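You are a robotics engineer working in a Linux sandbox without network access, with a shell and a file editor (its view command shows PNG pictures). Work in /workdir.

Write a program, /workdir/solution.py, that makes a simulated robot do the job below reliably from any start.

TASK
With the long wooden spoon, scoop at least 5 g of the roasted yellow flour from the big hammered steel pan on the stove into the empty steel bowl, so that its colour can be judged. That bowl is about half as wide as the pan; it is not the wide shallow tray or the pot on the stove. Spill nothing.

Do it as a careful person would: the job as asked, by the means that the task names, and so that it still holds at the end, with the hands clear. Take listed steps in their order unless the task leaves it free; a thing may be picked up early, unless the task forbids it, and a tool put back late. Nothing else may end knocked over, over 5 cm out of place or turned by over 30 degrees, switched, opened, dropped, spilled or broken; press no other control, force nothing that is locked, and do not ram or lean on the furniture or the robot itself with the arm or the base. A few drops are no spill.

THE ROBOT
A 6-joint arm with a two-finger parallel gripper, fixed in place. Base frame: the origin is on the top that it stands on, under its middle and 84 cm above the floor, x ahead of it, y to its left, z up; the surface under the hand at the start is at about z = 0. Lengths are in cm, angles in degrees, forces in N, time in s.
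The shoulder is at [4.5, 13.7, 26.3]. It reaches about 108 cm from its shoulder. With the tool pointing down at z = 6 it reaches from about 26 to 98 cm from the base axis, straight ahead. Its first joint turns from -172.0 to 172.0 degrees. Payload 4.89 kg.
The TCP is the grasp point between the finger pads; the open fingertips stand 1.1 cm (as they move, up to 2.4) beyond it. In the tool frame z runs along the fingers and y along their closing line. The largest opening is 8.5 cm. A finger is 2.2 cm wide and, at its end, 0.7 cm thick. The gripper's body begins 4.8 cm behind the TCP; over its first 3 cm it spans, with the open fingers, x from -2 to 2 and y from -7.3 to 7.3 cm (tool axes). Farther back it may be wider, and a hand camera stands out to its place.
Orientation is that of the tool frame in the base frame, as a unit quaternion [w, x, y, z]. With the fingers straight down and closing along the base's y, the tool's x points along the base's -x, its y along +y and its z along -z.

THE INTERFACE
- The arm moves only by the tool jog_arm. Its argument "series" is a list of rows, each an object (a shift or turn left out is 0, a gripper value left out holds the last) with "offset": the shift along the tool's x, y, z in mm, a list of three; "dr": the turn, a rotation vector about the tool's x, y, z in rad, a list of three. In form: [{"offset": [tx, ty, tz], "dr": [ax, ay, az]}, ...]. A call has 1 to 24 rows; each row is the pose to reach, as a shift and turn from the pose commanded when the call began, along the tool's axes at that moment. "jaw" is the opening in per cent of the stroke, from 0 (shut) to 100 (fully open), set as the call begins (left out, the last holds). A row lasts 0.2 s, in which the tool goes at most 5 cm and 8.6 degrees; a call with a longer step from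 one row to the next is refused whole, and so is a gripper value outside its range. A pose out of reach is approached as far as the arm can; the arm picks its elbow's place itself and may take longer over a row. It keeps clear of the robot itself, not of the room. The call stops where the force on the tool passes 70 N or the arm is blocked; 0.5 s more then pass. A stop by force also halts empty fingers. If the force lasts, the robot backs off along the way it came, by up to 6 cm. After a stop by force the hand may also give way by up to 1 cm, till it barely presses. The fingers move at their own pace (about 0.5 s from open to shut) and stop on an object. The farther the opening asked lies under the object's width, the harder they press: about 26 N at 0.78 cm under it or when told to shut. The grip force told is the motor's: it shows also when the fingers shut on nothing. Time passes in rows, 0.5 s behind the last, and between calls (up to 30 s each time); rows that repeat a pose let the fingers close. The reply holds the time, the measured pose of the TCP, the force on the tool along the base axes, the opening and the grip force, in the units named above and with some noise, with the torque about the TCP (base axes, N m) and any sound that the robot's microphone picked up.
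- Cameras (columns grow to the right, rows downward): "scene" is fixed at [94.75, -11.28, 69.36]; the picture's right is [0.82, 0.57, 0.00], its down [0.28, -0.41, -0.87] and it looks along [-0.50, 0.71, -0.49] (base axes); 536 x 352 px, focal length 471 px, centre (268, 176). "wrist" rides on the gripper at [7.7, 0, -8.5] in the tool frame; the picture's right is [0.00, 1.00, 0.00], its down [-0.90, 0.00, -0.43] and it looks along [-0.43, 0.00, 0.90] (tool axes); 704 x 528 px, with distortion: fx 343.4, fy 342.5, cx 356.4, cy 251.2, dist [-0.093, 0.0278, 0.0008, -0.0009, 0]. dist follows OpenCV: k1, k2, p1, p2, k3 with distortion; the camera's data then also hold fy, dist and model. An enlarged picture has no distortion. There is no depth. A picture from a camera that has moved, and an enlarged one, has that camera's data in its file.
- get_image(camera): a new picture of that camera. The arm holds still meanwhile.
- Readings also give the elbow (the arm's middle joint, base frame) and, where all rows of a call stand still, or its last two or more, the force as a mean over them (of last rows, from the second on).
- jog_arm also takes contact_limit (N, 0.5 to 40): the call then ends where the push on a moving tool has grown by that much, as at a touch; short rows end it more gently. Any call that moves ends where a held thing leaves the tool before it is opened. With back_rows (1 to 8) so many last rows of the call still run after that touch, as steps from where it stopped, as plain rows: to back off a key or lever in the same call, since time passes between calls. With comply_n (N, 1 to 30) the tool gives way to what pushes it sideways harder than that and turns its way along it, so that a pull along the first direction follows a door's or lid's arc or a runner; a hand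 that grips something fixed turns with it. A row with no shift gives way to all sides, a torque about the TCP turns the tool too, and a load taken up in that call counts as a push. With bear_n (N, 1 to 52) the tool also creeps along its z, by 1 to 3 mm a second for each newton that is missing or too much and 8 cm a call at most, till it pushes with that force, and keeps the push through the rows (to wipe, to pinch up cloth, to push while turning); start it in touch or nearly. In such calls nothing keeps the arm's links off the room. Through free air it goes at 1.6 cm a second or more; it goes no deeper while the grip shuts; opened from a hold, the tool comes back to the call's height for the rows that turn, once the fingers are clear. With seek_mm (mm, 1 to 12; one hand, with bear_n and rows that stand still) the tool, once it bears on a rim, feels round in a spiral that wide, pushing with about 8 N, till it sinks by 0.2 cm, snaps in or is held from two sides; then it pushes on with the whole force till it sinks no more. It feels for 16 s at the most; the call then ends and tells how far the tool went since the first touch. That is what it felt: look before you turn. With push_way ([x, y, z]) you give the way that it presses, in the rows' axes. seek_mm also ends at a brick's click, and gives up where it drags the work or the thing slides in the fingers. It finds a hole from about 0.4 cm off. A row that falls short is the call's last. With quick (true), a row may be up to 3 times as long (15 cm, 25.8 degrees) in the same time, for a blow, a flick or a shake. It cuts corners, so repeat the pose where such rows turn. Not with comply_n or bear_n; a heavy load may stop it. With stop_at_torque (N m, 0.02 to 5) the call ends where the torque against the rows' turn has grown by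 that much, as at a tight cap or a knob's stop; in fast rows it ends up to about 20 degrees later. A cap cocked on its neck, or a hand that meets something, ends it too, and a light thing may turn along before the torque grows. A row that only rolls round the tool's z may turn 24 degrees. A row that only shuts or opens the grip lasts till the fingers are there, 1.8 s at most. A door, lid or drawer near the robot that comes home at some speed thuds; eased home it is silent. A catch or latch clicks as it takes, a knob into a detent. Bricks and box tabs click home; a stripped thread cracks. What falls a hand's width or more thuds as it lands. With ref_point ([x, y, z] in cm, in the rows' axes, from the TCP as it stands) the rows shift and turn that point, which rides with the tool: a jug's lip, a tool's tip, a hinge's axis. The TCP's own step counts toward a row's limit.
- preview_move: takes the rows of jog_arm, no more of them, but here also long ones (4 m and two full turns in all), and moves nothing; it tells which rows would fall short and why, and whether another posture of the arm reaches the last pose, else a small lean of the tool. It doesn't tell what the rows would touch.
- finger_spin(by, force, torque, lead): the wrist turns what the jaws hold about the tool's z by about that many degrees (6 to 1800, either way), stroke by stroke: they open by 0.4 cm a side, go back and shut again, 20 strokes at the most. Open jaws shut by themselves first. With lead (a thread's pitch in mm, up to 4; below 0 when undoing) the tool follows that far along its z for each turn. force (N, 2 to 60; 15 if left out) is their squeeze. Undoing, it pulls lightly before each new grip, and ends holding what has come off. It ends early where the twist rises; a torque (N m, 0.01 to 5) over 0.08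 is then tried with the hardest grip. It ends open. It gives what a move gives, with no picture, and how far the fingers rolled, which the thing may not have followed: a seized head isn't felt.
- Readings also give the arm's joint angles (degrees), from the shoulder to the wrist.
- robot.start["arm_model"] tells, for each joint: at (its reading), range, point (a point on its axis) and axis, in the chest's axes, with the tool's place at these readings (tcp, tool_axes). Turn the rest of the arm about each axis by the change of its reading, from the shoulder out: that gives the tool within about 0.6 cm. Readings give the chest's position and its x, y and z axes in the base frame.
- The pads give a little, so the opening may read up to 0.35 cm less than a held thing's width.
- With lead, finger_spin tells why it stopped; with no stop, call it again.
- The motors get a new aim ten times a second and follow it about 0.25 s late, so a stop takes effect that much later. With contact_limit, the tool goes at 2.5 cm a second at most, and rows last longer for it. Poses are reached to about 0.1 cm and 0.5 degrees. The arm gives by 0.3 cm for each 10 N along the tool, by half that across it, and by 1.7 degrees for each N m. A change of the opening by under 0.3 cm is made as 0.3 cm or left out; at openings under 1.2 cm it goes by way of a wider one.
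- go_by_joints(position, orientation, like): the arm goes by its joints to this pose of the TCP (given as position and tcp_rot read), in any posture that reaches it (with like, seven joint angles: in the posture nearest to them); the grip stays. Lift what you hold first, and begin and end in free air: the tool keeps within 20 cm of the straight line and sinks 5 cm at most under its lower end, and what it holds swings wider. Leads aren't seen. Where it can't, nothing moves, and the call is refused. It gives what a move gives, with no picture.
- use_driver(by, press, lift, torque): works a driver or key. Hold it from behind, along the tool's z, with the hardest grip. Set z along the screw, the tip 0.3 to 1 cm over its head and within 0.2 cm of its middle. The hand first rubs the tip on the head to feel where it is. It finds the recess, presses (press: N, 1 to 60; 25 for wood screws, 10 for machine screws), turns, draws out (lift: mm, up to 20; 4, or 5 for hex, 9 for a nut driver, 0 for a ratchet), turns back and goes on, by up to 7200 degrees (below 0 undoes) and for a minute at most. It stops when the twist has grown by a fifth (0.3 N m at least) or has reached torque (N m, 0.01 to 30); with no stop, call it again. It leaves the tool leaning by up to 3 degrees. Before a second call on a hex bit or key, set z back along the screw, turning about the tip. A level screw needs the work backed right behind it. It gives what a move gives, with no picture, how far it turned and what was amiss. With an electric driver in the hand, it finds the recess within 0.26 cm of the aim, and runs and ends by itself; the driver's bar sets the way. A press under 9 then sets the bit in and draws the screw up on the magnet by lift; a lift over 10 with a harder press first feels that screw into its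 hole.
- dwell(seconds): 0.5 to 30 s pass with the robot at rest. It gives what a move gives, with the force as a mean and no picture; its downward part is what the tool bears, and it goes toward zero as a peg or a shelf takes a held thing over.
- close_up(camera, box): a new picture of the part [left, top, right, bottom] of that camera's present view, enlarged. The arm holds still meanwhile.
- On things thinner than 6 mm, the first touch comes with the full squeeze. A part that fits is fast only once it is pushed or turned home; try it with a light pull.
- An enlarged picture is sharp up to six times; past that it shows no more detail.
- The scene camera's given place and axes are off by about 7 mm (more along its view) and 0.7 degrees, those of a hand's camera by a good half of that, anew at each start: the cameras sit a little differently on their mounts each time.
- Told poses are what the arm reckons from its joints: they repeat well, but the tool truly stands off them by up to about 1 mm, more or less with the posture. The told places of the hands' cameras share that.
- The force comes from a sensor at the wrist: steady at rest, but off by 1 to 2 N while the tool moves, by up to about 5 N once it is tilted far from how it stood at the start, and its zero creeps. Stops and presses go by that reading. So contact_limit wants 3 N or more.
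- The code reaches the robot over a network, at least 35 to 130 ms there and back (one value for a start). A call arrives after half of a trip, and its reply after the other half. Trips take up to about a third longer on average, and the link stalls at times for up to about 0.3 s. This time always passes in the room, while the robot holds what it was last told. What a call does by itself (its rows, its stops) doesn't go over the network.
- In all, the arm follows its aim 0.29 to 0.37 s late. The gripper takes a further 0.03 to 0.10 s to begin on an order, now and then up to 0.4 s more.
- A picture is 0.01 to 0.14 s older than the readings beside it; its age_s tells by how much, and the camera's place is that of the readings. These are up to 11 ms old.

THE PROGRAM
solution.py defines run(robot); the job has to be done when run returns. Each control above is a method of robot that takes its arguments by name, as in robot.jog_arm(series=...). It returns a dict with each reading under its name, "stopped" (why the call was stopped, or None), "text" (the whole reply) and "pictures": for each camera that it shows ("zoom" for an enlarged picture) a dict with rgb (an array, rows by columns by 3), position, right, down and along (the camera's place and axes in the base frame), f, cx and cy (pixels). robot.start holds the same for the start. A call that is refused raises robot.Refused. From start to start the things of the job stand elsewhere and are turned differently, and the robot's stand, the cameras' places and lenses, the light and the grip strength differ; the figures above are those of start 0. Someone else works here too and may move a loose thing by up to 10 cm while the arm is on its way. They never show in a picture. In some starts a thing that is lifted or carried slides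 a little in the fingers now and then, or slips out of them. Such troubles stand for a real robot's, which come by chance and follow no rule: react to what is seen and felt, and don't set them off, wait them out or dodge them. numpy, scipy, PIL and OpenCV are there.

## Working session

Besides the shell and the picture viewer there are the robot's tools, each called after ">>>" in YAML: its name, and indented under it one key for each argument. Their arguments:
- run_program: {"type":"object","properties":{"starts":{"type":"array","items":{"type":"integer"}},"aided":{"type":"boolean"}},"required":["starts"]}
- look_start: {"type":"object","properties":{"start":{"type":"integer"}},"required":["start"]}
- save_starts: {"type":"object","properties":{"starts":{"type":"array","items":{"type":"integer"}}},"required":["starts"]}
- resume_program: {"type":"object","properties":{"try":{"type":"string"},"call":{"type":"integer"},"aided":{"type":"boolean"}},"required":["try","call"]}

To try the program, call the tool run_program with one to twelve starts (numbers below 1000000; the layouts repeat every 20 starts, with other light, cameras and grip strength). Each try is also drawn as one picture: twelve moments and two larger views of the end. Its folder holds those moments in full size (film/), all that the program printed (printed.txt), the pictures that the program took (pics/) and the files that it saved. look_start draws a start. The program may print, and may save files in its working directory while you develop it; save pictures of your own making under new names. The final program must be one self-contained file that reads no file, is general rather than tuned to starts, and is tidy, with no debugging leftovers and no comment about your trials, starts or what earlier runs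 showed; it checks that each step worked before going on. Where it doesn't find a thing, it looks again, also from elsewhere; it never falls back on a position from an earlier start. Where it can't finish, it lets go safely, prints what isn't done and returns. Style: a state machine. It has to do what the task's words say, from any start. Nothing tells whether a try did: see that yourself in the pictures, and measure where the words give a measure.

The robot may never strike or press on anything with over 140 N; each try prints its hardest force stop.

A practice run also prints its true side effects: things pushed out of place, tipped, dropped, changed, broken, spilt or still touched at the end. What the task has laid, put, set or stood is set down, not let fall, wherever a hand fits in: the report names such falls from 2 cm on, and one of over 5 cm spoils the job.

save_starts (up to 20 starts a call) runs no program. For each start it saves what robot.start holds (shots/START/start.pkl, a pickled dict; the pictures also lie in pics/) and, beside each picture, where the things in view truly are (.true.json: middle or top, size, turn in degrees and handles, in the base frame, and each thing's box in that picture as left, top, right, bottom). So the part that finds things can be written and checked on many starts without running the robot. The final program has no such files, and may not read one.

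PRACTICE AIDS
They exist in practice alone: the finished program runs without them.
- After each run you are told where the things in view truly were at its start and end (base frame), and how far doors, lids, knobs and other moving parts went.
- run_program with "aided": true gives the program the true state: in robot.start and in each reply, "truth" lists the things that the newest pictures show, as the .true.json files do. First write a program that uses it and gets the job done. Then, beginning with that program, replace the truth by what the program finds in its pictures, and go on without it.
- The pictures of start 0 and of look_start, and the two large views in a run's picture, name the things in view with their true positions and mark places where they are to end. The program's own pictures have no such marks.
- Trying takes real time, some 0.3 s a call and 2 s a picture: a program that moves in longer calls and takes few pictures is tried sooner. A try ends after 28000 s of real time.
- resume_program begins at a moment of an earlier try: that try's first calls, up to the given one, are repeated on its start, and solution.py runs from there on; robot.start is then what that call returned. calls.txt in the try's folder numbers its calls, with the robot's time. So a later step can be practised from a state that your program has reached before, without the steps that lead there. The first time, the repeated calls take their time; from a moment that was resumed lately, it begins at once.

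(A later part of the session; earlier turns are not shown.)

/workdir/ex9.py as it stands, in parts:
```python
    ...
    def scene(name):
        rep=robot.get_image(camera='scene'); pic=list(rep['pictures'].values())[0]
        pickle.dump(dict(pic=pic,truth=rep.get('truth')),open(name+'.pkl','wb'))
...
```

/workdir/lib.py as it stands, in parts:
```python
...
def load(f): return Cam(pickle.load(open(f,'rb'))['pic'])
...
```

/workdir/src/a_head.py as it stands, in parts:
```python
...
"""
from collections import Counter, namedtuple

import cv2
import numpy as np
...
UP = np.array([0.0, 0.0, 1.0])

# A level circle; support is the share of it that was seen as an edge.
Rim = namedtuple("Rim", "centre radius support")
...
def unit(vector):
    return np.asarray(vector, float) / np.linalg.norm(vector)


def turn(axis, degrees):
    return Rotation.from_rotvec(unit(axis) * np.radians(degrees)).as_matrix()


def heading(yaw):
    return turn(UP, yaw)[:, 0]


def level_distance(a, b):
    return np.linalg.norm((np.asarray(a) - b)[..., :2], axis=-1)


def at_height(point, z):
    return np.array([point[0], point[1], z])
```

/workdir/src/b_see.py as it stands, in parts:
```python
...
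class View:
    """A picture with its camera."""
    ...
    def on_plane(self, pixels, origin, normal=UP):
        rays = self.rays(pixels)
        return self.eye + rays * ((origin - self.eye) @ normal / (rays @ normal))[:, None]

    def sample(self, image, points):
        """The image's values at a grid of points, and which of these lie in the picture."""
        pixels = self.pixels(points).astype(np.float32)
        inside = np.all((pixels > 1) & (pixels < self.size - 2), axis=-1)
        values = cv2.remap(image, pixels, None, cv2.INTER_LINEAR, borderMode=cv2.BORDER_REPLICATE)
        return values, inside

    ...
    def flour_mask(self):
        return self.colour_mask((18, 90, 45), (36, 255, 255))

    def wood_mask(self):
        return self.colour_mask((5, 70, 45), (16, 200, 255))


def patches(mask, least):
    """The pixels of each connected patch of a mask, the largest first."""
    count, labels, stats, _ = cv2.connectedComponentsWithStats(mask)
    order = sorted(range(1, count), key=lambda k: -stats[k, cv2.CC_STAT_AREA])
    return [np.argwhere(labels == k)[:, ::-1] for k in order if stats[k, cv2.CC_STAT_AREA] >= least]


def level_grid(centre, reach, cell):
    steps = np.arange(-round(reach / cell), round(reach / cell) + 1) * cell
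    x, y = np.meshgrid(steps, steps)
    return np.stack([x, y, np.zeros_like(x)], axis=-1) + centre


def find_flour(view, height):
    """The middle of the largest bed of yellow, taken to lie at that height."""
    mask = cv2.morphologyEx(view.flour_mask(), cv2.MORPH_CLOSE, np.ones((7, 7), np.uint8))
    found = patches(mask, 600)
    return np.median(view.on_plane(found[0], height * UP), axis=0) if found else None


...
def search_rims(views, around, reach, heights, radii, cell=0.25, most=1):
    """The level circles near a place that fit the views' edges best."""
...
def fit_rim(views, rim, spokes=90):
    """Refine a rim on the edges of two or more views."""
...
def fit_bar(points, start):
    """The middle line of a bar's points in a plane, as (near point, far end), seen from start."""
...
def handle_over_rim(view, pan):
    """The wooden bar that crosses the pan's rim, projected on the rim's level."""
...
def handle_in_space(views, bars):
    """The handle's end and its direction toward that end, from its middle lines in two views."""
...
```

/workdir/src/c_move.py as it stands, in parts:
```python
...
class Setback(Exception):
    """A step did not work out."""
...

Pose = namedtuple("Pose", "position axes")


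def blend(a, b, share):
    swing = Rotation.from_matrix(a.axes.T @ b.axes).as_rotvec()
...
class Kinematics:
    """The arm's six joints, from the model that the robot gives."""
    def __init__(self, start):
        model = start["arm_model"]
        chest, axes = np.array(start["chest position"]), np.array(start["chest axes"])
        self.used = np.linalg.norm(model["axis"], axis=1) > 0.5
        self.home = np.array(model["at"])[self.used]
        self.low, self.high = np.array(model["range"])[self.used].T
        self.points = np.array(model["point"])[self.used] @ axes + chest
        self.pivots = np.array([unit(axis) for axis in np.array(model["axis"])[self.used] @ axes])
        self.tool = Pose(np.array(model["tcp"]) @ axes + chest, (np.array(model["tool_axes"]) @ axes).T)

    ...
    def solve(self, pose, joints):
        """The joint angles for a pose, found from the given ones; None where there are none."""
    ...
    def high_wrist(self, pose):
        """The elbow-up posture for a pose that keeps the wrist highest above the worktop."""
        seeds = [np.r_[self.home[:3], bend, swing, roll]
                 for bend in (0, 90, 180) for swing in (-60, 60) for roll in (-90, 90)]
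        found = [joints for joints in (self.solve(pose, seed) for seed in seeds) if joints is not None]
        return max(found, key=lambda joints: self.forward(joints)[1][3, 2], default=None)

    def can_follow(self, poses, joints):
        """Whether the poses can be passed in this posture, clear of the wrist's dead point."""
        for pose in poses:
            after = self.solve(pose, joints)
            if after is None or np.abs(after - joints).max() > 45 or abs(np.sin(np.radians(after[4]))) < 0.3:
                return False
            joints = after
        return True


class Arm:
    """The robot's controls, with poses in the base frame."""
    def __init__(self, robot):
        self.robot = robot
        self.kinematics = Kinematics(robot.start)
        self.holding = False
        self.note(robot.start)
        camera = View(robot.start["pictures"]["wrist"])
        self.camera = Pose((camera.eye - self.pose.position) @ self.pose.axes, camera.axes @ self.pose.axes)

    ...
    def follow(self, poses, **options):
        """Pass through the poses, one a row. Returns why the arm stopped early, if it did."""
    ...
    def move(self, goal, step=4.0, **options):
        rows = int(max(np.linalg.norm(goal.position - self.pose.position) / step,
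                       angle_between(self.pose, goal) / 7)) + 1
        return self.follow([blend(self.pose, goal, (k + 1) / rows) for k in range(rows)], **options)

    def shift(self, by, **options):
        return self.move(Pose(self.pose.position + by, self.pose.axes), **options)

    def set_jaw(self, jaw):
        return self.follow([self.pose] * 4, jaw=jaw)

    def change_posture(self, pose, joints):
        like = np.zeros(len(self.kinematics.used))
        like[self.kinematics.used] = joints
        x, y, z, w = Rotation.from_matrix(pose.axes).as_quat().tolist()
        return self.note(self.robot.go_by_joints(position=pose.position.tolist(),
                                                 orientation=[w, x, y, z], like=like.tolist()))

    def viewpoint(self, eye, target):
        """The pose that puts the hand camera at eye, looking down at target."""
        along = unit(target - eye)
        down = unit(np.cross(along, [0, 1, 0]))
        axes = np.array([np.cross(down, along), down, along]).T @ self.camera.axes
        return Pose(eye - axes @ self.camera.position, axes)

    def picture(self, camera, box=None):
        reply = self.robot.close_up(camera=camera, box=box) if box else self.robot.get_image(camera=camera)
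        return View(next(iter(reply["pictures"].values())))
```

```bash
cd /workdir/src; python - <<'E'
s=open('c_move.py').read()
old=s[s.index('    def viewpoint('):s.index('    def picture(')]
new='''    def viewpoint(self, eye, target):
        """The pose with the hand camera at eye and the target just clear of the fingers in its picture."""
        along = unit(target - eye)
        down = unit(np.cross(along, np.cross(UP, target)))
        right = np.cross(down, along)
        axes = turn(right, -8) @ np.array([right, down, along]).T @ self.camera.axes
        return Pose(eye - axes @ self.camera.position, axes)

'''
s=s.replace(old,new)
s=s.replace('''        self.points = np.array(model["point"])''','''        self.low[2] = max(self.low[2], 20)  # never with a stretched elbow
        self.points = np.array(model["point"])''')
open('c_move.py','w').write(s)
E
cat >> b_see.py <<'E'

def bowl_contents(views, bowl):
    """The share of the bowl that is white from every side, and the area (cm2) that flour covers."""
    cell = 0.15
    grid = level_grid(at_height(bowl.centre, bowl.centre[2] / 3), bowl.radius, cell)
    floor = level_distance(grid, bowl.centre) < 0.8 * bowl.radius
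    white = min(np.mean(view.sample(view.grey, grid)[0][floor] > 0.85 * np.percentile(view.grey, 99))
                for view in views)
    flour = np.all([view.sample(view.flour_mask(), grid)[0][floor] for view in views], axis=0)
    return white, flour.sum() * cell ** 2


def handle_edge_on(view, hand, depth):
    """The handle's middle line in the hand's frame, seen edge-on that far ahead of the grasp point."""
    origin, normal = hand.position + depth * hand.axes[:, 2], hand.axes[:, 2]
    mask = view.wood_mask()
    for pixels in patches(mask, 400):
        points = (view.on_plane(pixels, origin, normal) - hand.position) @ hand.axes
        points = points[(points[:, 0] > 1) & (np.abs(points[:, 1]) < 3)]
        bar = fit_bar(points, np.zeros(3)) if len(points) > 200 else None
        if bar is not None and unit(bar[1] - bar[0])[0] > 0.95:
            return bar
    return None

E
cat > d_job.py <<'E'

# ---------------------------------------------------------------- the spoon in the hand

# The spoon's own measures: from the handle's end to the grip and to the middle of the head.
END_TO_GRIP = 8.1
END_TO_HEAD = 28.6
HEAD_TO_TIP = 4.6
HANDLE_WIDTH = 2.2

# Where the spoon is: the middle of its head, and the yaw and pitch of the way to its handle's end.
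Stance = namedtuple("Stance", "head yaw pitch")


def spoon_axes(yaw, pitch):
    """Columns: along the handle toward its end, level across it, and out of its upper face."""
    return turn(UP, yaw) @ turn([0, 1, 0], -pitch)


def stances_between(a, b, step=1.5, swing=3.0):
    rows = int(max(np.linalg.norm(b.head - a.head) / step,
                   np.hypot(b.yaw - a.yaw, b.pitch - a.pitch) / swing)) + 1
    return [Stance(*(u + (v - u) * (k + 1) / rows for u, v in zip(a, b))) for k in range(rows)]


def stances_along(way, **pace):
    return [stance for a, b in zip(way, way[1:]) for stance in stances_between(a, b, **pace)]


class Hold:
    """A grip on the handle's flat faces, from its right (side 1) or its left (side -1)."""

    # Balls that enclose the hand and the wrist: x and z in the hand's frame, and radius.
    BALLS = np.array([(0, 0, 2.0), (0, -3, 3.0), (0, -7, 5.5), (0, -12, 5.0), (0, -18, 5.0), (7.7, -8.5, 3.0)])

    def __init__(self, side, to_head):
        self.axes = np.array([[1, 0, 0], [0, 0, side], [0, -side, 0]])
        self.to_head = to_head

    def pose(self, stance):
        axes = spoon_axes(stance.yaw, stance.pitch)
        return Pose(stance.head + self.to_head * axes[:, 0], axes @ self.axes)

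    def stance(self, pose):
        along = pose.axes[:, 0]
        return Stance(pose.position - self.to_head * along,
                      np.degrees(np.arctan2(along[1], along[0])), np.degrees(np.arcsin(along[2])))

    def clearance(self, stance, pan):
        """The least gap between the hand and the pan."""
        pose = self.pose(stance)
        centres = pose.position + self.BALLS[:, :2] @ pose.axes[:, [0, 2]].T
        beside = np.maximum(level_distance(centres, pan.centre) - pan.radius, 0)
        above = np.maximum(centres[:, 2] - pan.centre[2], 0)
        return np.min(np.hypot(beside, above) - self.BALLS[:, 2])


def carry_way(lifted, bowl, yaw):
    """Level out of the pan, then down to just over the bowl with the handle a little raised."""
    over = at_height(bowl.centre, lifted.head[2])
    beyond_pan = over + min(5.0, np.linalg.norm(lifted.head - over)) * unit(lifted.head - over)
    return [lifted, Stance(beyond_pan, yaw, 0), Stance(bowl.centre + 4.5 * UP, yaw, 12)]


def pour_way(bowl, yaw):
    """The spoon steepens with its tip low over the middle of the bowl."""
    way = []
    for pitch, back, height in ((25, -2.8, 0.75), (45, -0.5, 0.55), (62, 0.0, 0.55)):
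        tip = at_height(bowl.centre, height * bowl.centre[2]) + back * heading(yaw)
        way.append(Stance(tip + HEAD_TO_TIP * spoon_axes(yaw, pitch)[:, 0], yaw, pitch))
    return way


# ---------------------------------------------------------------- the job

EYE_HEIGHT = 52.0       # of the hand camera while it looks round
TRAVEL_HEIGHT = 40.0    # of the grasp point between such looks
FLOUR_HEIGHT = 15.0     # a first guess, only to aim the camera
STAND_OFF = 9.0         # of the hand before it moves in on the handle
JAW_APPROACH = 50
ENOUGH_FLOUR = 18.0     # cm2 of the bowl's floor
MOST_VISITS = 5         # of any one state


class Job:
    """Each state is a method that returns the next one, or None at the end."""

    def __init__(self, robot):
        self.robot = robot
        self.arm = Arm(robot)
        self.scene = View(robot.start["pictures"]["scene"])
        self.visits = Counter()
        self.sideways = False
        self.pours = 0
        self.pan = self.flour = self.bowl = None
        self.rest = self.hold = self.posture = self.stance = self.lifted = self.pour_yaw = None
        self.trail = []
        self.trouble = "nothing worked"

    def run(self):
        state = self.find_pan
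        while state is not None:
            self.visits[state] += 1
            if self.visits[state] > MOST_VISITS:
                return self.give_up()
            try:
                state = state()
            except SpoonLost:
                self.trouble = "the spoon slipped out of the fingers"
                print(f"{self.trouble}; looking for it again")
                state = self.clear_hand
            except (Setback, self.robot.Refused) as setback:
                self.trouble = str(setback)
                print(f"{state.__name__}: {self.trouble}")
                state = self.lay_back if self.arm.holding else self.clear_hand

    # ---- looking round

    @staticmethod
    def expect(stopped, what):
        if stopped:
            raise Setback(f"{what}: {stopped}")

    def viewpoints(self, target, spread):
        """The places on a ring over the target from which the hand camera can look at it."""
        found = []
        for bearing in np.arange(0, 360, 30) + 11 * sum(self.visits.values()):
            eye = at_height(target + spread * heading(bearing), EYE_HEIGHT)
            pose = self.arm.viewpoint(eye, target)
            if level_distance(eye, np.zeros(3)) > 28 and self.arm.kinematics.solve(pose, self.arm.joints) is not None:
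                found.append((eye, pose))
        return found

    def look_from(self, pose):
        if self.arm.pose.position[2] < TRAVEL_HEIGHT - 1:
            self.expect(self.arm.shift((TRAVEL_HEIGHT - self.arm.pose.position[2]) * UP), "rising")
        self.expect(self.arm.move(pose, jaw=100), "moving to look")
        return self.arm.picture("wrist")

    def look_twice(self, target, across=None):
        """Two views of the target from far apart, if given then along the direction across."""
        places = self.viewpoints(target, 14) + self.viewpoints(target, 20)
        if len(places) < 2:
            raise Setback("there is no place from which to look closely")

        def merit(pair):
            base = pair[0][0] - pair[1][0]
            width = np.linalg.norm(base) if across is None else abs(base @ across)
            return min(width, 24) - 0.3 * sum(level_distance(eye, target) for eye, _ in pair)

        pair = max(((a, b) for a in places for b in places if a is not b), key=merit)
        poses = sorted((pose for _, pose in pair),
                       key=lambda pose: np.linalg.norm(pose.position - self.arm.pose.position))
        return [self.look_from(pose) for pose in poses]

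    def overviews(self, bearing):
        """Views of the worktop, beginning at that bearing from the base and going on to both sides."""
        for aside in (0, 40, -40, 80):
            target = 50 * heading(bearing + aside)
            pose = self.arm.viewpoint(at_height(0.88 * target, EYE_HEIGHT + 5), target)
            if abs(bearing + aside) < 100:
                yield target, self.look_from(pose)

    def find_pan(self):
        flour = find_flour(self.arm.picture("scene"), FLOUR_HEIGHT) if self.visits[self.find_pan] % 2 else None
        if flour is None:
            seen = (find_flour(view, FLOUR_HEIGHT) for _, view in self.overviews(30))
            flour = next((place for place in seen if place is not None), None)
        if flour is None:
            raise Setback("no yellow flour is to be seen")
        views = self.look_twice(flour)
        seen = [place for place in (find_flour(view, FLOUR_HEIGHT) for view in views) if place is not None]
        if len(seen) < 2:
            raise Setback("the flour is not where it seemed to be")
        self.flour = np.mean(seen, axis=0)
        guesses = search_rims(views, self.flour, 8, np.arange(8, 30), np.arange(10, 18, 0.5), cell=0.4)
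        self.pan = fit_rim(views, guesses[0]) if guesses else None
        if self.pan is None or self.pan.support < 0.5:
            raise Setback("the pan's rim is not to be seen")
        return self.find_bowl

    def bowl_radii(self):
        return np.arange(0.42, 0.66, 0.018) * self.pan.radius

    def bowl_candidates(self):
        if self.bowl is not None:
            yield self.bowl.centre, []
        for target, view in self.overviews(np.degrees(np.arctan2(self.pan.centre[1], self.pan.centre[0]))):
            for rim in search_rims([view], target, 45, [5], self.bowl_radii(), cell=0.3, most=3):
                if rim.support > 0.45 and level_distance(rim.centre, self.pan.centre) > self.pan.radius:
                    yield rim.centre, [view]

    def find_bowl(self):
        """Measure the bowl and what is in it; with enough flour there, the job is done."""
        for place, overview in self.bowl_candidates():
            if len(self.viewpoints(place, 20)) < 2:
                continue
            views = self.look_twice(place)
            guesses = search_rims(views, place, 12, np.arange(2, 13), self.bowl_radii())
            bowl = fit_rim(views, guesses[0]) if guesses else None
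            if bowl is None or bowl.support < 0.6 or not 3 < bowl.centre[2] < 9.5:
                continue
            white = bowl_contents(views + overview, bowl)[0]
            flour = bowl_contents(views, bowl)[1]
            if (white > 0.35 and overview) or not 0.42 < bowl.radius / self.pan.radius < 0.66:
                continue
            self.bowl = bowl
            if self.pours and flour > ENOUGH_FLOUR:
                print(f"done: flour covers {flour:.0f} cm2 of the bowl's floor")
                return None
            self.trouble = "there is too little flour in the bowl"
            return self.find_spoon
        raise Setback("the empty bowl is not to be seen")

    def find_spoon(self):
        places = self.viewpoints(self.pan.centre, 14)
        if not places:
            raise Setback("the pan is out of reach")
        _, pose = min(places, key=lambda place: np.linalg.norm(place[1].position - self.arm.pose.position))
        bar = handle_over_rim(self.look_from(pose), self.pan)
        if bar is None:
            raise Setback("the spoon's handle is not to be seen on the pan's rim")
        along = unit(bar[1] - bar[0])
        views = self.look_twice(bar[0] + 7 * along, across=np.cross(UP, along))
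        bars = [handle_over_rim(view, self.pan) for view in views]
        if any(bar is None for bar in bars):
            raise Setback("the spoon's handle is hidden")
        end, along, doubt = handle_in_space(views, bars)
        head = end - END_TO_HEAD * along
        if doubt > 1.5 or level_distance(head, self.pan.centre) > self.pan.radius or not 0.1 < along[2] < 0.7:
            raise Setback("the views of the spoon's handle do not agree")
        self.rest = Stance(head, np.degrees(np.arctan2(along[1], along[0])), np.degrees(np.arcsin(along[2])))
        return self.plan

    # ---- taking the spoon

    def waiting_pose(self):
        """Beside and above the handle, where the arm changes its posture."""
        grip = self.hold.pose(self.rest)
        return Pose(at_height(grip.position - 13 * grip.axes[:, 2], TRAVEL_HEIGHT - 2), grip.axes)

    def choose_pour_yaw(self, start, joints):
        """The least turn of the spoon that takes the hand clear of the pan and all the way to the pour."""
        for swing in sorted(range(-80, 81, 5), key=abs):
            yaw = self.lifted.yaw + swing
            handle = self.bowl.centre + np.linspace(0, END_TO_HEAD, 8)[:, None] * heading(yaw)
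            room = min(11, level_distance(self.bowl.centre, self.pan.centre) - self.pan.radius - 1)
            if level_distance(handle, self.pan.centre).min() < self.pan.radius + room:
                continue
            way = start + carry_way(self.lifted, self.bowl, yaw)[-2:] + pour_way(self.bowl, yaw)
            stances = stances_along(way, step=5, swing=10)
            if (all(self.hold.clearance(stance, self.pan) > 0 for stance in stances)
                    and self.arm.kinematics.can_follow([self.hold.pose(s) for s in stances], joints)):
                return yaw
        return None

    def plan(self):
        """Choose the side of the grip, the arm's posture and the way to the bowl."""
        along = spoon_axes(self.rest.yaw, self.rest.pitch)[:, 0]
        far_side = 1 if np.cross(UP, along) @ self.rest.head > 0 else -1
        for side, rise in [(side, rise) for side in (far_side, -far_side) for rise in (4, 7, 10)]:
            for to_head in np.arange(END_TO_HEAD - END_TO_GRIP, END_TO_HEAD - 2, 0.5):
                self.hold = Hold(side, to_head)
                if self.hold.clearance(self.rest, self.pan) > 0.5:
                    break
            self.lifted = Stance(at_height(self.rest.head, self.pan.centre[2] + rise), self.rest.yaw, 0)
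            self.posture = self.arm.kinematics.high_wrist(self.waiting_pose())
            if self.posture is not None:
                self.pour_yaw = self.choose_pour_yaw([self.rest, self.lifted], self.posture)
                if self.pour_yaw is not None:
                    return self.approach
        raise Setback("the arm has no way from the spoon to the bowl")

    def line_up(self, ahead):
        """Correct the spoon's known place by the edge-on view of its handle."""
        hand = self.arm.pose
        bar = handle_edge_on(self.arm.picture("wrist"), hand, ahead - HANDLE_WIDTH / 2)
        if bar is None:
            raise Setback("the handle is not before the fingers")
        near, end = (hand.position + hand.axes @ (point + [0, 0, HANDLE_WIDTH / 2]) for point in bar)
        along = unit(end - near)
        seen = Stance(end - END_TO_HEAD * along, self.rest.yaw, np.degrees(np.arcsin(along[2])))
        if np.linalg.norm(self.hold.pose(seen).position - self.hold.pose(self.rest).position) > 2.5:
            raise Setback("the spoon has been moved")
        self.rest = seen

    def approach(self):
        waiting = self.waiting_pose()
        upright = Pose(at_height(waiting.position, TRAVEL_HEIGHT + 2), self.arm.kinematics.tool.axes)
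        self.expect(self.arm.move(upright, jaw=JAW_APPROACH), "moving beside the spoon")
        self.sideways = True
        self.expect(self.arm.change_posture(waiting, self.posture), "turning the hand sideways")
        grip = self.hold.pose(self.rest)
        self.expect(self.arm.move(Pose(grip.position - STAND_OFF * grip.axes[:, 2], grip.axes), step=3),
                    "moving before the handle")
        self.line_up(STAND_OFF)
        grip = self.hold.pose(self.rest)
        self.expect(self.arm.move(grip, step=1.5, contact_limit=6), "moving in on the handle")
        return self.grip

    def grip(self):
        """Close a little high, so that the fingers raise the handle rather than lever it on the rim."""
        self.rest = self.rest._replace(head=self.rest.head + 0.2 * UP)
        self.expect(self.arm.follow([self.hold.pose(self.rest)] * 4, jaw=22), "closing in")
        self.expect(self.arm.set_jaw(0), "gripping")
        if not 0.4 < self.arm.opening < 1.3:
            raise Setback("the fingers did not close on the handle's faces")
        self.arm.holding = True
        self.stance = self.rest
        self.check_hold()
        return self.scoop

    # ---- working with the spoon

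    def check_hold(self):
        """See how far the handle has slid in the fingers, and allow for it."""
        bar = handle_edge_on(self.arm.picture("wrist"), self.arm.pose, -HANDLE_WIDTH / 2)
        if bar is not None:
            self.hold.to_head = END_TO_HEAD - bar[1][0]

    def guide(self, way, what, step=1.5, swing=3.0, **options):
        """Take the spoon from where it is through these stances."""
        stances = stances_along([self.hold.stance(self.arm.pose)] + way, step=step, swing=swing)
        self.expect(self.arm.follow([self.hold.pose(stance) for stance in stances], **options), what)

    def scoop(self):
        """Draw the head up through the flour and level it; an emptied spoon first digs in afresh."""
        head, yaw, pitch = self.rest
        self.guide([Stance(head + 0.6 * UP, yaw, pitch)], "raising the spoon off the rim", step=0.2)
        if self.pours:
            back, aside = heading(yaw), heading(yaw + 90)
            aside = aside * np.sign((self.flour - head) @ aside) * (3 + self.pours)
            self.guide([Stance(head + 3 * back + 7 * UP, yaw, pitch),
                        Stance(head + aside + 6 * back + 7 * UP, yaw, pitch + 5)], "drawing the spoon back")
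            head = head + aside + UP
            self.guide([Stance(head + 3 * back + 0.5 * UP, yaw, pitch + 5), Stance(head, yaw, pitch)],
                       "digging in", step=0.5)
        self.lifted = self.lifted._replace(head=at_height(head, self.lifted.head[2]))
        self.guide([Stance(head + 4 * UP, yaw, pitch / 2), self.lifted], "scooping", step=0.5, swing=1.5)
        self.check_hold()
        return self.carry

    def carry(self):
        self.trail = carry_way(self.lifted, self.bowl, self.pour_yaw)
        self.guide(self.trail[1:], "carrying the flour", step=1.8)
        return self.aim

    def aim(self):
        self.arm.picture("scene")
        self.check_hold()
        return self.pour

    def pour(self):
        self.pours += 1
        self.guide(pour_way(self.bowl, self.pour_yaw), "tipping the spoon", step=1.0, swing=2.5)
        self.guide(pour_way(self.bowl, self.pour_yaw)[-2::-1] + self.trail[-1:], "levelling the spoon", swing=6)
        return self.lay_back

    def lay_back(self):
        """Return the spoon to the pan by the way that it came."""
        head, yaw, pitch = self.rest
        if self.trail:
            self.guide(self.trail[-2::-1], "returning to the pan", step=2.5)
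            self.trail = []
        self.check_hold()
        self.guide([Stance(head + 3 * spoon_axes(yaw, pitch)[:, 0] + 4 * UP, yaw, pitch)], "lowering the spoon")
        self.guide([Stance(head + 0.4 * UP, yaw, pitch - 1)], "laying the spoon down", step=0.5)
        self.arm.holding = False
        self.arm.set_jaw(22)
        self.arm.set_jaw(JAW_APPROACH)
        if handle_edge_on(self.arm.picture("wrist"), self.arm.pose, -HANDLE_WIDTH / 2) is None:
            print("the spoon did not stay where it was laid")
        self.withdraw()
        return self.find_bowl

    # ---- getting clear

    def withdraw(self):
        """Take the empty hand away from the handle and turn it upright again."""
        if not self.sideways:
            return
        self.arm.move(self.arm.pose, jaw=JAW_APPROACH)
        self.expect(self.arm.shift(-STAND_OFF * self.arm.pose.axes[:, 2], step=2), "drawing back")
        self.expect(self.arm.shift((TRAVEL_HEIGHT - self.arm.pose.position[2]) * UP), "rising")
        upright = Pose(at_height(self.arm.pose.position, TRAVEL_HEIGHT + 2), self.arm.kinematics.tool.axes)
        joints = self.arm.kinematics.solve(upright, self.arm.kinematics.home)
        self.expect(self.arm.change_posture(upright, self.arm.kinematics.home if joints is None else joints),
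                    "turning the hand upright")
        self.sideways = False

    def clear_hand(self):
        self.trail = []
        self.withdraw()
        return self.find_pan

    def give_up(self):
        try:
            if self.arm.holding:
                self.lay_back()
            self.withdraw()
        except (Setback, SpoonLost, self.robot.Refused) as setback:
            print(f"the hand could not get clear: {setback}")
        print(f"not done: the flour is not known to be in the bowl ({self.trouble})")


def run(robot):
    Job(robot).run()
E
cat > ../dbg.py <<'E'

_run=run
def run(robot):
    import pickle
    np.set_printoptions(precision=2,suppress=True,linewidth=200)
    job=Job(robot); log=open('log.txt','w')
    def say(*a): print(*a,file=log); log.flush()
    def wrap(name):
        f=getattr(Job,name)
        def g(self,*a,**k):
            r=f(self,*a,**k)
            info={'find_pan':lambda:self.pan,'find_bowl':lambda:self.bowl,'find_spoon':lambda:self.rest,'plan':lambda:(self.posture,self.pour_yaw,self.hold.to_head,self.lifted),'line_up':lambda:self.rest,'check_hold':lambda:self.hold.to_head}.get(name,lambda:'')()
            say(name,self.arm.last['time_s'],str(info).replace('np.float64','').replace('array',''),'w',self.arm.opening,self.arm.last['grip_force'],self.arm.last['contact_force'],self.arm.last['ft_torque'])
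            return r
        g.__name__=name; setattr(Job,name,g)
    for n in 'find_pan find_bowl find_spoon plan line_up approach grip check_hold scoop carry aim pour lay_back clear_hand'.split(): wrap(n)
    note=Arm.note; job.arm.last=robot.start
    def note2(self,rep):
        self.last=rep
        if rep['stopped']: say('STOP',rep['time_s'],rep['stopped'])
        for l in rep['text'].split('\n'):
            if 'sound' in l or 'heard' in l: say('>>',rep['time_s'],l[:200])
        return note(self,rep)
    Arm.note=note2
    job.run()
E
cd ..; cat > mk.sh <<'E'
cd /workdir; cat src/a_head.py src/b_see.py src/c_move.py src/d_job.py "$@" > solution.py
E
cat > h.py <<'E'
import sys,pickle,json,glob,time
exec(''.join(open('/workdir/src/'+f).read() for f in ('a_head.py','b_see.py','c_move.py','d_job.py')))
np.set_printoptions(precision=2,suppress=True,linewidth=200)
def lv(f):
    if f.endswith('pkl'):
        d=pickle.load(open(f,'rb')); v=View(d['pic']); v.truth={t['name']:np.array(t['centre']) for t in d.get('truth') or []}; v.rgb=d['pic']['rgb']; v.d=d; return v
    j=json.load(open(f[:-4]+'.json')); j['rgb']=cv2.imread(f)[:,:,::-1]; v=View(j); v.rgb=j['rgb']; v.j=j; return v
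E
cat > t.py <<'E'
from h import *
for s in (0,1,2,3,4,6,7,8,14,16):
    d=f'runs/008_start{s}/'; out=[]
    for k,ah in (('pre',9),('shut',0),('wb',0),('post',10)):
        v=lv(d+k+'.pkl'); hand=Pose(v.d['p'],v.d['R']); b=handle_edge_on(v,hand,ah-1.1)
        if b is None: out.append(None); continue
        a=unit(b[1]-b[0]); y0=b[0][1]-b[0][0]*a[1]/a[0]
        out.append((k,round(y0,2).item(),round(np.degrees(a[1]),1).item(),round(b[1][0],2).item()))
    print(s,out)
class R: 
    start=pickle.load(open('shots/0/start.pkl','rb')); Refused=KeyError
j=Job(R); j.pan=Rim(np.array([65,55,20.1]),14,1); j.rest=Stance(np.array([62,53,14.6]),-26,22)
for db in ((0,0),(0,-10),(0,10),(-10,0),(7,0),(-7,-7),(-7,7),(7,-7),(5,8)):
  for dx in (0,-10):
    j.pan=Rim(np.array([65+dx,55,20.1]),14,1); j.rest=Stance(np.array([62+dx,53,14.6]),-26,22)
    j.bowl=Rim(np.array([35+db[0]+dx,46+db[1],6.]),7.6,1); t=time.process_time()
    try: j.plan(); print(db,dx,j.posture.round(),j.pour_yaw,j.hold.to_head,j.lifted.head[2],j.hold.axes[1,2],round(time.process_time()-t,1))
    except Setback as e: print(db,dx,e,round(time.process_time()-t,1))
print(len(j.viewpoints(np.array([78,46,20.]),14)),len(j.viewpoints(np.array([78,46,20.]),20)),len(j.viewpoints(np.array([65,55,20.]),14)),len(j.viewpoints(np.array([65,55,20.]),20)))
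print(j.arm.viewpoint(np.array([50,0,50.]),np.array([50,0,0.])))
E
python t.py
```

```text
0 [('pre', -0.55, -0.5, 8.91), ('shut', -0.45, 1.0, 8.69), ('wb', -0.43, -0.1, 8.75), ('post', -0.34, 0.7, 9.02)]
1 [('pre', -0.33, 0.5, 8.17), ('shut', -0.17, 1.4, 7.98), ('wb', -0.18, 0.4, 7.95), ('post', 0.07, 3.3, 8.57)]
2 [('pre', -0.28, -0.0, 8.02), ('shut', -0.12, 0.6, 8.0), ('wb', -0.15, -0.1, 8.1), ('post', 0.01, 1.7, 8.14)]
3 [('pre', -0.42, -0.3, 8.77), ('shut', -0.01, 0.5, 8.76), ('wb', -0.07, -0.1, 8.83), ('post', -0.0, 1.2, 9.01)]
4 [('pre', 0.04, 0.2, 7.98), ('shut', 0.2, 1.0, 7.98), ('wb', 0.19, 0.5, 7.99), ('post', 0.41, 2.5, 8.11)]
6 [('pre', -0.33, 0.2, 8.31), ('shut', -0.07, 0.4, 8.33), ('wb', -0.09, -0.1, 8.34), ('post', -0.03, 2.4, 8.69)]
7 [('pre', -0.21, 0.3, 8.14), ('shut', -0.07, 1.2, 8.14), ('wb', -0.03, 0.3, 8.29), ('post', 0.08, 2.8, 8.27)]
8 [('pre', 0.09, -0.4, 8.47), ('shut', 0.2, 0.3, 8.3), ('wb', 0.15, -0.4, 8.38), ('post', 0.48, 3.1, 8.7)]
14 [('pre', -0.02, -0.4, 7.97), ('shut', 0.02, 0.4, 8.06), ('wb', 0.04, -0.2, 8.31), ('post', 0.19, 1.3, 8.36)]
16 [('pre', -0.04, -0.1, 8.28), ('shut', 0.08, 0.8, 8.19), ('wb', 0.1, 0.1, 8.58), ('post', 0.29, 2.3, 8.29)]
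(0, 0) 0 [ -2.  29.  85.  24. -24.  68.] -41 20.5 24.1 1 0.1
(0, 0) -10 [ -3.  16. 103.  29. -23.  68.] -41 20.5 24.1 1 0.1
(0, -10) 0 [ -2.  29.  85.  24. -24.  68.] -36 20.5 24.1 1 0.1
(0, -10) -10 the arm has no way from the spoon to the bowl 1.4
(0, 10) 0 [ -2.  29.  85.  24. -24.  68.] -61 20.5 24.1 1 0.1
(0, 10) -10 [ -3.  16. 103.  29. -23.  68.] -61 20.5 24.1 1 0.1
(-10, 0) 0 [ -2.  29.  85.  24. -24.  68.] -26 20.5 24.1 1 0.1
(-10, 0) -10 [ -3.  16. 103.  29. -23.  68.] -26 20.5 24.1 1 0.1
(7, 0) 0 [ -2.  29.  85.  24. -24.  68.] -56 20.5 24.1 1 0.1
(7, 0) -10 [ -3.  16. 103.  29. -23.  68.] -56 20.5 24.1 1 0.1
(-7, -7) 0 [ -2.  29.  85.  24. -24.  68.] -31 20.5 24.1 1 0.1
(-7, -7) -10 the arm has no way from the spoon to the bowl 1.5
(-7, 7) 0 [ -2.  29.  85.  24. -24.  68.] -41 20.5 24.1 1 0.1
(-7, 7) -10 [ -3.  16. 103.  29. -23.  68.] -41 20.5 24.1 1 0.1
(7, -7) 0 [ -2.  29.  85.  24. -24.  68.] -31 20.5 24.1 1 0.1
(7, -7) -10 [ -3.  16. 103.  29. -23.  68.] -31 20.5 24.1 1 0.1
(5, 8) 0 [ -2.  29.  85.  24. -24.  68.] -76 20.5 24.1 1 0.1
(5, 8) -10 [ -3.  16. 103.  29. -23.  68.] -76 20.5 24.1 1 0.1
1 3 3 4
Pose(position=array([54.71,  0.03, 39.69]), axes=array([[-0.95, -0.  , -0.3 ],
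       [-0.  ,  1.  ,  0.  ],
       [ 0.3 ,  0.  , -0.95]]))
```

```bash
cd /workdir/src; python - <<'E'
s=open('b_see.py').read()
old=s[s.index('def handle_edge_on('):]
new='''def handle_edge_on(view, frame):
    """The middle line of the handle's near edge, in the frame whose x the handle should lie on."""
    across = frame.axes[:, 1]
    edge = frame.position + across * np.sign((view.eye - frame.position) @ across) * HANDLE_WIDTH / 2
    for pixels in patches(view.wood_mask(), 400):
        points = (view.on_plane(pixels, edge, across) - edge) @ frame.axes
        points = points[(points[:, 0] > 1) & (points[:, 0] < 14) & (np.abs(points[:, 2]) < 3)]
        bar = fit_bar(points, np.zeros(3)) if len(points) > 200 else None
        if bar is not None and unit(bar[1] - bar[0])[0] > 0.95:
            return bar
    return None

'''
s=s.replace(old,new); open('b_see.py','w').write(s)
s=open('a_head.py').read()
s=s.replace('''# A level circle;''','''# The spoon's own measures.
END_TO_GRIP = 8.1       # from the handle's end to where it is gripped
END_TO_HEAD = 28.6      # and to the middle of the head
HEAD_TO_TIP = 4.6
HANDLE_WIDTH = 2.2

Pose = namedtuple("Pose", "position axes")
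# A level circle;''')
open('a_head.py','w').write(s)
s=open('c_move.py').read()
s=s.replace('''Pose = namedtuple("Pose", "position axes")


''','')
open('c_move.py','w').write(s)
s=open('d_job.py').read()
s=s[:s.index("# The spoon's own measures")]+s[s.index("# Where the spoon is"):]
old=s[s.index('class Hold:'):s.index('    def clearance(')]
new='''def stance_of(head, along):
    return Stance(head, np.degrees(np.arctan2(along[1], along[0])), np.degrees(np.arcsin(along[2])))


class Hold:
    """A grip on the handle's flat faces, from its right (side 1) or left (-1), skewed toward the head."""

    # Balls that enclose the hand and the wrist: x and z in the hand's frame, and radius.
    BALLS = np.array([(0, 0, 2.0), (0, -3, 3.0), (0, -7, 5.5), (0, -12, 5.0), (0, -18, 5.0), (7.7, -8.5, 3.0)])

    def __init__(self, side, skew, to_head):
        self.axes = turn(UP, side * skew) @ np.array([[1, 0, 0], [0, 0, side], [0, -side, 0]])
        self.to_head = to_head

    def pose(self, stance):
        axes = spoon_axes(stance.yaw, stance.pitch)
        return Pose(stance.head + self.to_head * axes[:, 0], axes @ self.axes)

    def frame(self, pose):
        """The spoon's axes at the grasp point, for this pose of the hand."""
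        return Pose(pose.position, pose.axes @ self.axes.T)

    def stance(self, pose):
        along = self.frame(pose).axes[:, 0]
        return stance_of(pose.position - self.to_head * along, along)

'''
s=s.replace(old,new)
s=s.replace("self.rest = Stance(head, np.degrees(np.arctan2(along[1], along[0])), np.degrees(np.arcsin(along[2])))","self.rest = stance_of(head, along)")
s=s.replace("EYE_HEIGHT = 52.0 ","EYE_HEIGHT = 50.0 ").replace("TRAVEL_HEIGHT = 40.0","TRAVEL_HEIGHT = 38.0")
old=s[s.index('    def viewpoints('):s.index('    def look_from(')]
new='''    def viewpoints(self, target):
        """The places over the target, nearest first, from which the hand camera can look at it."""
        found = []
        for spread in (6, 12, 18, 24):
            for bearing in np.arange(0, 360, 30) + 11 * sum(self.visits.values()):
                eye = at_height(target + spread * heading(bearing), EYE_HEIGHT)
                pose = self.arm.viewpoint(eye, target)
                if np.hypot(*eye[:2]) > 30 and self.arm.kinematics.solve(pose, self.arm.joints) is not None:
                    found.append((eye, pose))
        if len(found) < 2:
            raise Setback("there is no place from which to look closely")
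        return found

'''
s=s.replace(old,new)
s=s.replace('''        places = self.viewpoints(target, 14) + self.viewpoints(target, 20)
        if len(places) < 2:
            raise Setback("there is no place from which to look closely")
''','''        places = self.viewpoints(target)
''')
s=s.replace("return min(width, 24) - 0.3 * sum(level_distance(eye, target) for eye, _ in pair)","return min(width, 20) - 0.3 * max(level_distance(eye, target) for eye, _ in pair)")
s=s.replace('''            if len(self.viewpoints(place, 20)) < 2:
                continue
''','')
old=s[s.index('        places = self.viewpoints(self.pan.centre, 14)'):s.index('        bar = handle_over_rim(self.look_from(pose)')]
s=s.replace(old,'        _, pose = self.viewpoints(self.pan.centre)[0]\n')
old=s[s.index('        for side, rise in'):s.index('                if self.hold.clearance(self.rest')]
s=s.replace(old,'''        for side, rise, skew in product((far_side, -far_side), (4, 8), SKEWS):
            for to_head in np.arange(END_TO_HEAD - END_TO_GRIP, END_TO_HEAD - 2, 0.5):
                self.hold = Hold(side, skew, to_head)
''')
s=s.replace("JAW_APPROACH = 50","SKEWS = (25, 12, 0)\nJAW_APPROACH = 50")
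s=s.replace("TRAVEL_HEIGHT - 2), grip.axes)","TRAVEL_HEIGHT), grip.axes)").replace("TRAVEL_HEIGHT + 2","TRAVEL_HEIGHT + 4")
old=s[s.index('    def line_up('):s.index('    def approach(')]
new='''    def line_up(self):
        """Correct the spoon's known place by the edge-on view of its handle."""
        frame = self.hold.frame(self.hold.pose(self.rest))
        bar = handle_edge_on(self.arm.picture("wrist"), frame)
        if bar is None:
            raise Setback("the handle is not before the fingers")
        near, end = (frame.position + frame.axes @ point for point in bar)
        seen = stance_of(end - END_TO_HEAD * unit(end - near), unit(end - near))
        if np.linalg.norm(self.hold.pose(seen).position - frame.position) > 2.5:
            raise Setback("the spoon has been moved")
        self.rest = seen

'''
s=s.replace(old,new).replace("self.line_up(STAND_OFF)","self.line_up()")
old=s[s.index('    def grip('):s.index('    def guide(')]
new='''    def grip(self):
        """Close a little high, so that the fingers raise the handle rather than lever it on the rim."""
        high = self.rest._replace(head=self.rest.head + 0.2 * UP)
        self.expect(self.arm.follow([self.hold.pose(high)] * 4, jaw=22), "closing in")
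        self.expect(self.arm.set_jaw(0), "gripping")
        bar = self.check_hold()
        if bar is None or not 0.4 < self.arm.opening < 1.3:
            raise Setback("the fingers did not close on the handle's faces")
        self.arm.holding = True
        camera_error = np.clip(bar[0][2], -0.6, 0.6)
        self.rest = self.rest._replace(head=self.rest.head - camera_error * UP)
        return self.scoop

    # ---- working with the spoon

    def check_hold(self):
        """See how far the handle has slid in the fingers, and allow for it."""
        bar = handle_edge_on(self.arm.picture("wrist"), self.hold.frame(self.arm.pose))
        if bar is not None:
            self.hold.to_head = END_TO_HEAD - bar[1][0]
        return bar

'''
s=s.replace(old,new)
s=s.replace('''self.guide([Stance(head + 0.6 * UP, yaw, pitch)], "raising''','''self.guide([Stance(head + 0.8 * UP, yaw, pitch)], "raising''')
s=s.replace('''if handle_edge_on(self.arm.picture("wrist"), self.arm.pose, -HANDLE_WIDTH / 2) is None:''','''if handle_edge_on(self.arm.picture("wrist"), self.hold.frame(self.arm.pose)) is None:''')
s=s.replace('''        self.arm.picture("scene")
        self.check_hold()''','''        self.scene_view(self.bowl.centre, self.bowl.radius + 13)
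        self.check_hold()''')
s=s.replace('''    def find_pan(self):''','''    def scene_view(self, centre, reach):
        """The scene camera's enlarged picture of what lies that near to a place."""
        corners = self.scene.pixels([centre + reach * heading(bearing) for bearing in range(0, 360, 30)])
        low, high = np.clip([corners.min(axis=0) - 8, corners.max(axis=0) + 8], 0, self.scene.size)
        return self.arm.picture("scene", [int(k) for k in (*low, *high)]) if min(high - low) > 20 else None

    def find_pan(self):''')
s=s.replace('''            self.bowl = bowl
''','''            self.bowl = bowl
            self.scene_view(self.bowl.centre, self.bowl.radius + 13)
''')
open('d_job.py','w').write(s)
s=open('a_head.py').read().replace("from collections import Counter, namedtuple\n","from collections import Counter, namedtuple\nfrom itertools import product\n"); open('a_head.py','w').write(s)
E
cd ..; python - <<'E'
s=open('t.py').read()
s=s[:s.index('for s in')]+s[s.index('class R'):]
s=s[:s.index('print(len(j.view')]+'''
j.look_from=lambda p:(p.position+p.axes@j.arm.camera.position).round()
print(j.look_twice(np.array([65,55,15.])),j.look_twice(np.array([78,46,20.]),heading(64)),j.look_twice(np.array([25,46,5.])),j.look_twice(np.array([-9,25,5.])))
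'''
s=s.replace('j.hold.axes[1,2]','j.hold.axes[:2,2]')
open('t.py','w').write(s)
E
python t.py
```

```text
(0, 0) 0 [ -4.  42.  61. -10. -12.  46.] -41 20.5 24.1 [-0.21  0.98] 0.1
(0, 0) -10 [ -5.  29.  83.  -3. -11.  44.] -41 20.5 24.1 [-0.21  0.98] 0.1
(0, -10) 0 [ -4.  42.  61. -10. -12.  46.] -106 20.5 24.1 [-0.21  0.98] 0.4
(0, -10) -10 the arm has no way from the spoon to the bowl 2.0
(0, 10) 0 [ -4.  42.  61. -10. -12.  46.] -61 20.5 24.1 [-0.21  0.98] 0.1
(0, 10) -10 [ -5.  29.  83.  -3. -11.  44.] -61 20.5 24.1 [-0.21  0.98] 0.1
(-10, 0) 0 [ -4.  42.  61. -10. -12.  46.] -31 20.5 24.1 [-0.21  0.98] 0.2
(-10, 0) -10 [ -5.  29.  83.  -3. -11.  44.] -31 20.5 24.1 [-0.21  0.98] 0.2
(7, 0) 0 [ -4.  42.  61. -10. -12.  46.] -56 20.5 24.1 [-0.21  0.98] 0.1
(7, 0) -10 [ -5.  29.  83.  -3. -11.  44.] -56 20.5 24.1 [-0.21  0.98] 0.1
(-7, -7) 0 [ -2.  29.  85.  24. -24.  68.] -31 20.5 24.1 [0. 1.] 0.4
(-7, -7) -10 the arm has no way from the spoon to the bowl 2.1
(-7, 7) 0 [ -4.  42.  61. -10. -12.  46.] -41 20.5 24.1 [-0.21  0.98] 0.1
(-7, 7) -10 [ -5.  29.  83.  -3. -11.  44.] -41 20.5 24.1 [-0.21  0.98] 0.1
(7, -7) 0 [ -4.  42.  61. -10. -12.  46.] -46 20.5 24.1 [-0.21  0.98] 0.2
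(7, -7) -10 [ -5.  29.  83.  -3. -11.  44.] -56 20.5 24.1 [-0.21  0.98] 0.2
(5, 8) 0 [ -4.  42.  61. -10. -12.  46.] -76 20.5 24.1 [-0.21  0.98] 0.1
(5, 8) -10 [ -5.  29.  83.  -3. -11.  44.] -76 20.5 24.1 [-0.21  0.98] 0.1
[array([65., 37., 50.]), array([47., 55., 50.])] [array([66., 25., 50.]), array([60., 46., 50.])] [array([37., 46., 50.]), array([19., 56., 50.])] [array([ 1., 31., 50.]), array([-19.,  31.,  50.])]
```

```bash
cd /workdir; cat > t2.py <<'E'
from h import *
st=pickle.load(open('shots/0/start.pkl','rb')); K=Kinematics(st); K.low[:]=-180; K.high[:]=270
H=Hold(1,0,20.5)
for b in ((25,36),(18,39),(35,36)):
  for yaw in (-6,-16,-26,-36,-46,-56,-66,-76):
    q=np.array([-3,16,103,29,-23,68.]); out=[]
    bowl=Rim(np.array([*b,6.]),7.6,1)
    for s in carry_way(Stance(np.array([52,53,24.]),-26,0),bowl,yaw)[1:]+pour_way(bowl,yaw)[-1:]:
        r=K.solve(H.pose(s),q)
        if r is not None: q=r
        out.append(None if r is None else r.round().astype(int).tolist())
    print(b,yaw,out)
E
python t2.py
```

```text
(25, 36) -6 [[-1, 24, 119, 53, -5, 90], [-6, 33, 129, 71, 0, 77], [-6, 5, 144, 77, 0, 46]]
(25, 36) -16 [[-6, 18, 128, 56, -10, 90], [-12, 30, 138, 78, -4, 78], [-10, 1, 147, 58, -6, 28]]
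(25, 36) -26 [[-10, 13, 137, 60, -16, 90], [-18, 28, 147, 85, -8, 78], [-14, -7, 154, 58, -12, 28]]
(25, 36) -36 [[-15, 6, 146, 62, -21, 90], [-26, 28, 157, 95, -10, 78], [-18, -18, 161, 53, -18, 28]]
(25, 36) -46 [[-20, -2, 155, 63, -26, 90], [-39, 36, 168, 114, -7, 78], [-20, -34, 166, 42, -26, 28]]
(25, 36) -56 [[-24, -14, 163, 59, -32, 90], None, [-10, -44, 167, 33, -46, 28]]
(25, 36) -66 [[-29, -38, 169, 41, -37, 90], None, [24, -26, 164, 48, -90, 28]]
(25, 36) -76 [[-7, -40, 169, 39, -69, 90], None, [49, -12, 158, 56, -125, 28]]
(18, 39) -6 [[2, 18, 128, 56, -8, 90], [-1, 30, 138, 78, -5, 78], [1, 1, 147, 58, -7, 28]]
(18, 39) -16 [[-3, 12, 137, 60, -13, 90], [-8, 28, 148, 85, -8, 78], [-3, -7, 154, 57, -13, 28]]
(18, 39) -26 [[-8, 6, 146, 62, -18, 90], [-16, 28, 157, 95, -10, 78], [-7, -18, 161, 53, -19, 28]]
(18, 39) -36 [[-13, -2, 155, 62, -23, 90], [-29, 38, 169, 116, -7, 78], [-8, -34, 166, 41, -28, 28]]
(18, 39) -46 [[-20, -16, 164, 58, -26, 90], None, [4, -42, 167, 35, -50, 28]]
(18, 39) -56 [None, None, [37, -24, 163, 49, -93, 28]]
(18, 39) -66 [None, None, [62, -11, 157, 56, -128, 28]]
(18, 39) -76 [[36, -22, 166, 54, -112, 90], [54, 43, 171, 124, -130, 78], [77, -2, 150, 58, -153, 28]]
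(35, 36) -6 [[0, 33, 103, 46, -6, 90], [-4, 39, 112, 61, -2, 78], [-4, 18, 125, 55, -2, 30]]
(35, 36) -16 [[-4, 27, 113, 50, -12, 90], [-9, 36, 121, 67, -7, 78], [-7, 13, 132, 55, -9, 28]]
(35, 36) -26 [[-7, 22, 122, 54, -19, 90], [-13, 32, 131, 73, -13, 78], [-9, 8, 139, 57, -17, 28]]
(35, 36) -36 [[-9, 17, 131, 57, -27, 90], [-17, 30, 140, 79, -19, 78], [-10, 2, 146, 58, -26, 28]]
(35, 36) -46 [[-11, 11, 140, 60, -35, 90], [-21, 28, 149, 87, -25, 78], [-8, -4, 152, 58, -38, 28]]
(35, 36) -56 [[-11, 5, 147, 62, -45, 90], [-24, 28, 158, 96, -32, 78], [-3, -9, 156, 57, -53, 28]]
(35, 36) -66 [[-8, -1, 154, 63, -58, 90], [-25, 34, 166, 110, -41, 78], [9, -11, 157, 56, -75, 28]]
(35, 36) -76 [[1, -5, 157, 62, -77, 90], [-18, 47, 172, 129, -58, 78], [25, -8, 155, 57, -101, 28]]
```

```bash
cd /workdir/src; python - <<'E'
s=open('d_job.py').read()
s=s.replace("from its right (side 1) or left (-1), skewed toward the head.","from its right (side 1) or its left (side -1).")
s=s.replace("def __init__(self, side, skew, to_head):\n        self.axes = turn(UP, side * skew) @ np.array","def __init__(self, side, to_head):\n        self.axes = np.array")
s=s.replace("for side, rise, skew in product((far_side, -far_side), (4, 8), SKEWS):","for side, margin, rise in product((far_side, -far_side), (15, 4), (4, 8)):")
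s=s.replace("Hold(side, skew, to_head)","Hold(side, to_head)").replace("SKEWS = (25, 12, 0)\n","")
s=s.replace("def choose_pour_yaw(self, start, joints):","def choose_pour_yaw(self, start, joints, margin):").replace("for s in stances], joints)):","for s in stances], joints, margin)):")
s=s.replace("self.choose_pour_yaw([self.rest, self.lifted], self.posture)","self.choose_pour_yaw([self.rest, self.lifted], self.posture, margin)")
open('d_job.py','w').write(s)
s=open('c_move.py').read()
s=s.replace("def can_follow(self, poses, joints):","def can_follow(self, poses, joints, margin):").replace("in this posture, clear of the wrist's dead point.","in this posture, that far from the wrist's dead point.")
s=s.replace("or abs(np.sin(np.radians(after[4]))) < 0.3:","or abs(after[4]) < margin:")
open('c_move.py','w').write(s)
E
cd ..; python t.py | cut -c1-90; bash mk.sh dbg.py
```

```text
(0, 0) 0 [ -2.  29.  85.  24. -24.  68.] -41 20.5 24.1 [0 1] 0.1
(0, 0) -10 [ -3.  16. 103.  29. -23.  68.] -41 20.5 24.1 [0 1] 0.1
(0, -10) 0 [ -2.  29.  85.  24. -24.  68.] -31 20.5 24.1 [0 1] 0.1
(0, -10) -10 [ -3.  16. 103.  29. -23.  68.] -26 20.5 24.1 [0 1] 0.5
(0, 10) 0 [ -2.  29.  85.  24. -24.  68.] -61 20.5 24.1 [0 1] 0.0
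(0, 10) -10 [ -3.  16. 103.  29. -23.  68.] -61 20.5 24.1 [0 1] 0.0
(-10, 0) 0 [ -2.  29.  85.  24. -24.  68.] -26 20.5 24.1 [0 1] 0.0
(-10, 0) -10 [ -3.  16. 103.  29. -23.  68.] -26 20.5 24.1 [0 1] 0.0
(7, 0) 0 [ -2.  29.  85.  24. -24.  68.] -56 20.5 24.1 [0 1] 0.0
(7, 0) -10 [ -3.  16. 103.  29. -23.  68.] -56 20.5 24.1 [0 1] 0.0
(-7, -7) 0 [ -2.  29.  85.  24. -24.  68.] -26 20.5 24.1 [0 1] 0.0
(-7, -7) -10 [ -3.  16. 103.  29. -23.  68.] -26 20.5 24.1 [0 1] 0.6
(-7, 7) 0 [ -2.  29.  85.  24. -24.  68.] -41 20.5 24.1 [0 1] 0.0
(-7, 7) -10 [ -3.  16. 103.  29. -23.  68.] -41 20.5 24.1 [0 1] 0.0
(7, -7) 0 [ -2.  29.  85.  24. -24.  68.] -31 20.5 24.1 [0 1] 0.0
(7, -7) -10 [ -3.  16. 103.  29. -23.  68.] -31 20.5 24.1 [0 1] 0.0
(5, 8) 0 [ -2.  29.  85.  24. -24.  68.] -76 20.5 24.1 [0 1] 0.1
(5, 8) -10 [ -3.  16. 103.  29. -23.  68.] -76 20.5 24.1 [0 1] 0.0
[array([65., 37., 50.]), array([47., 55., 50.])] [array([66., 25., 50.]), array([60., 46.,
```

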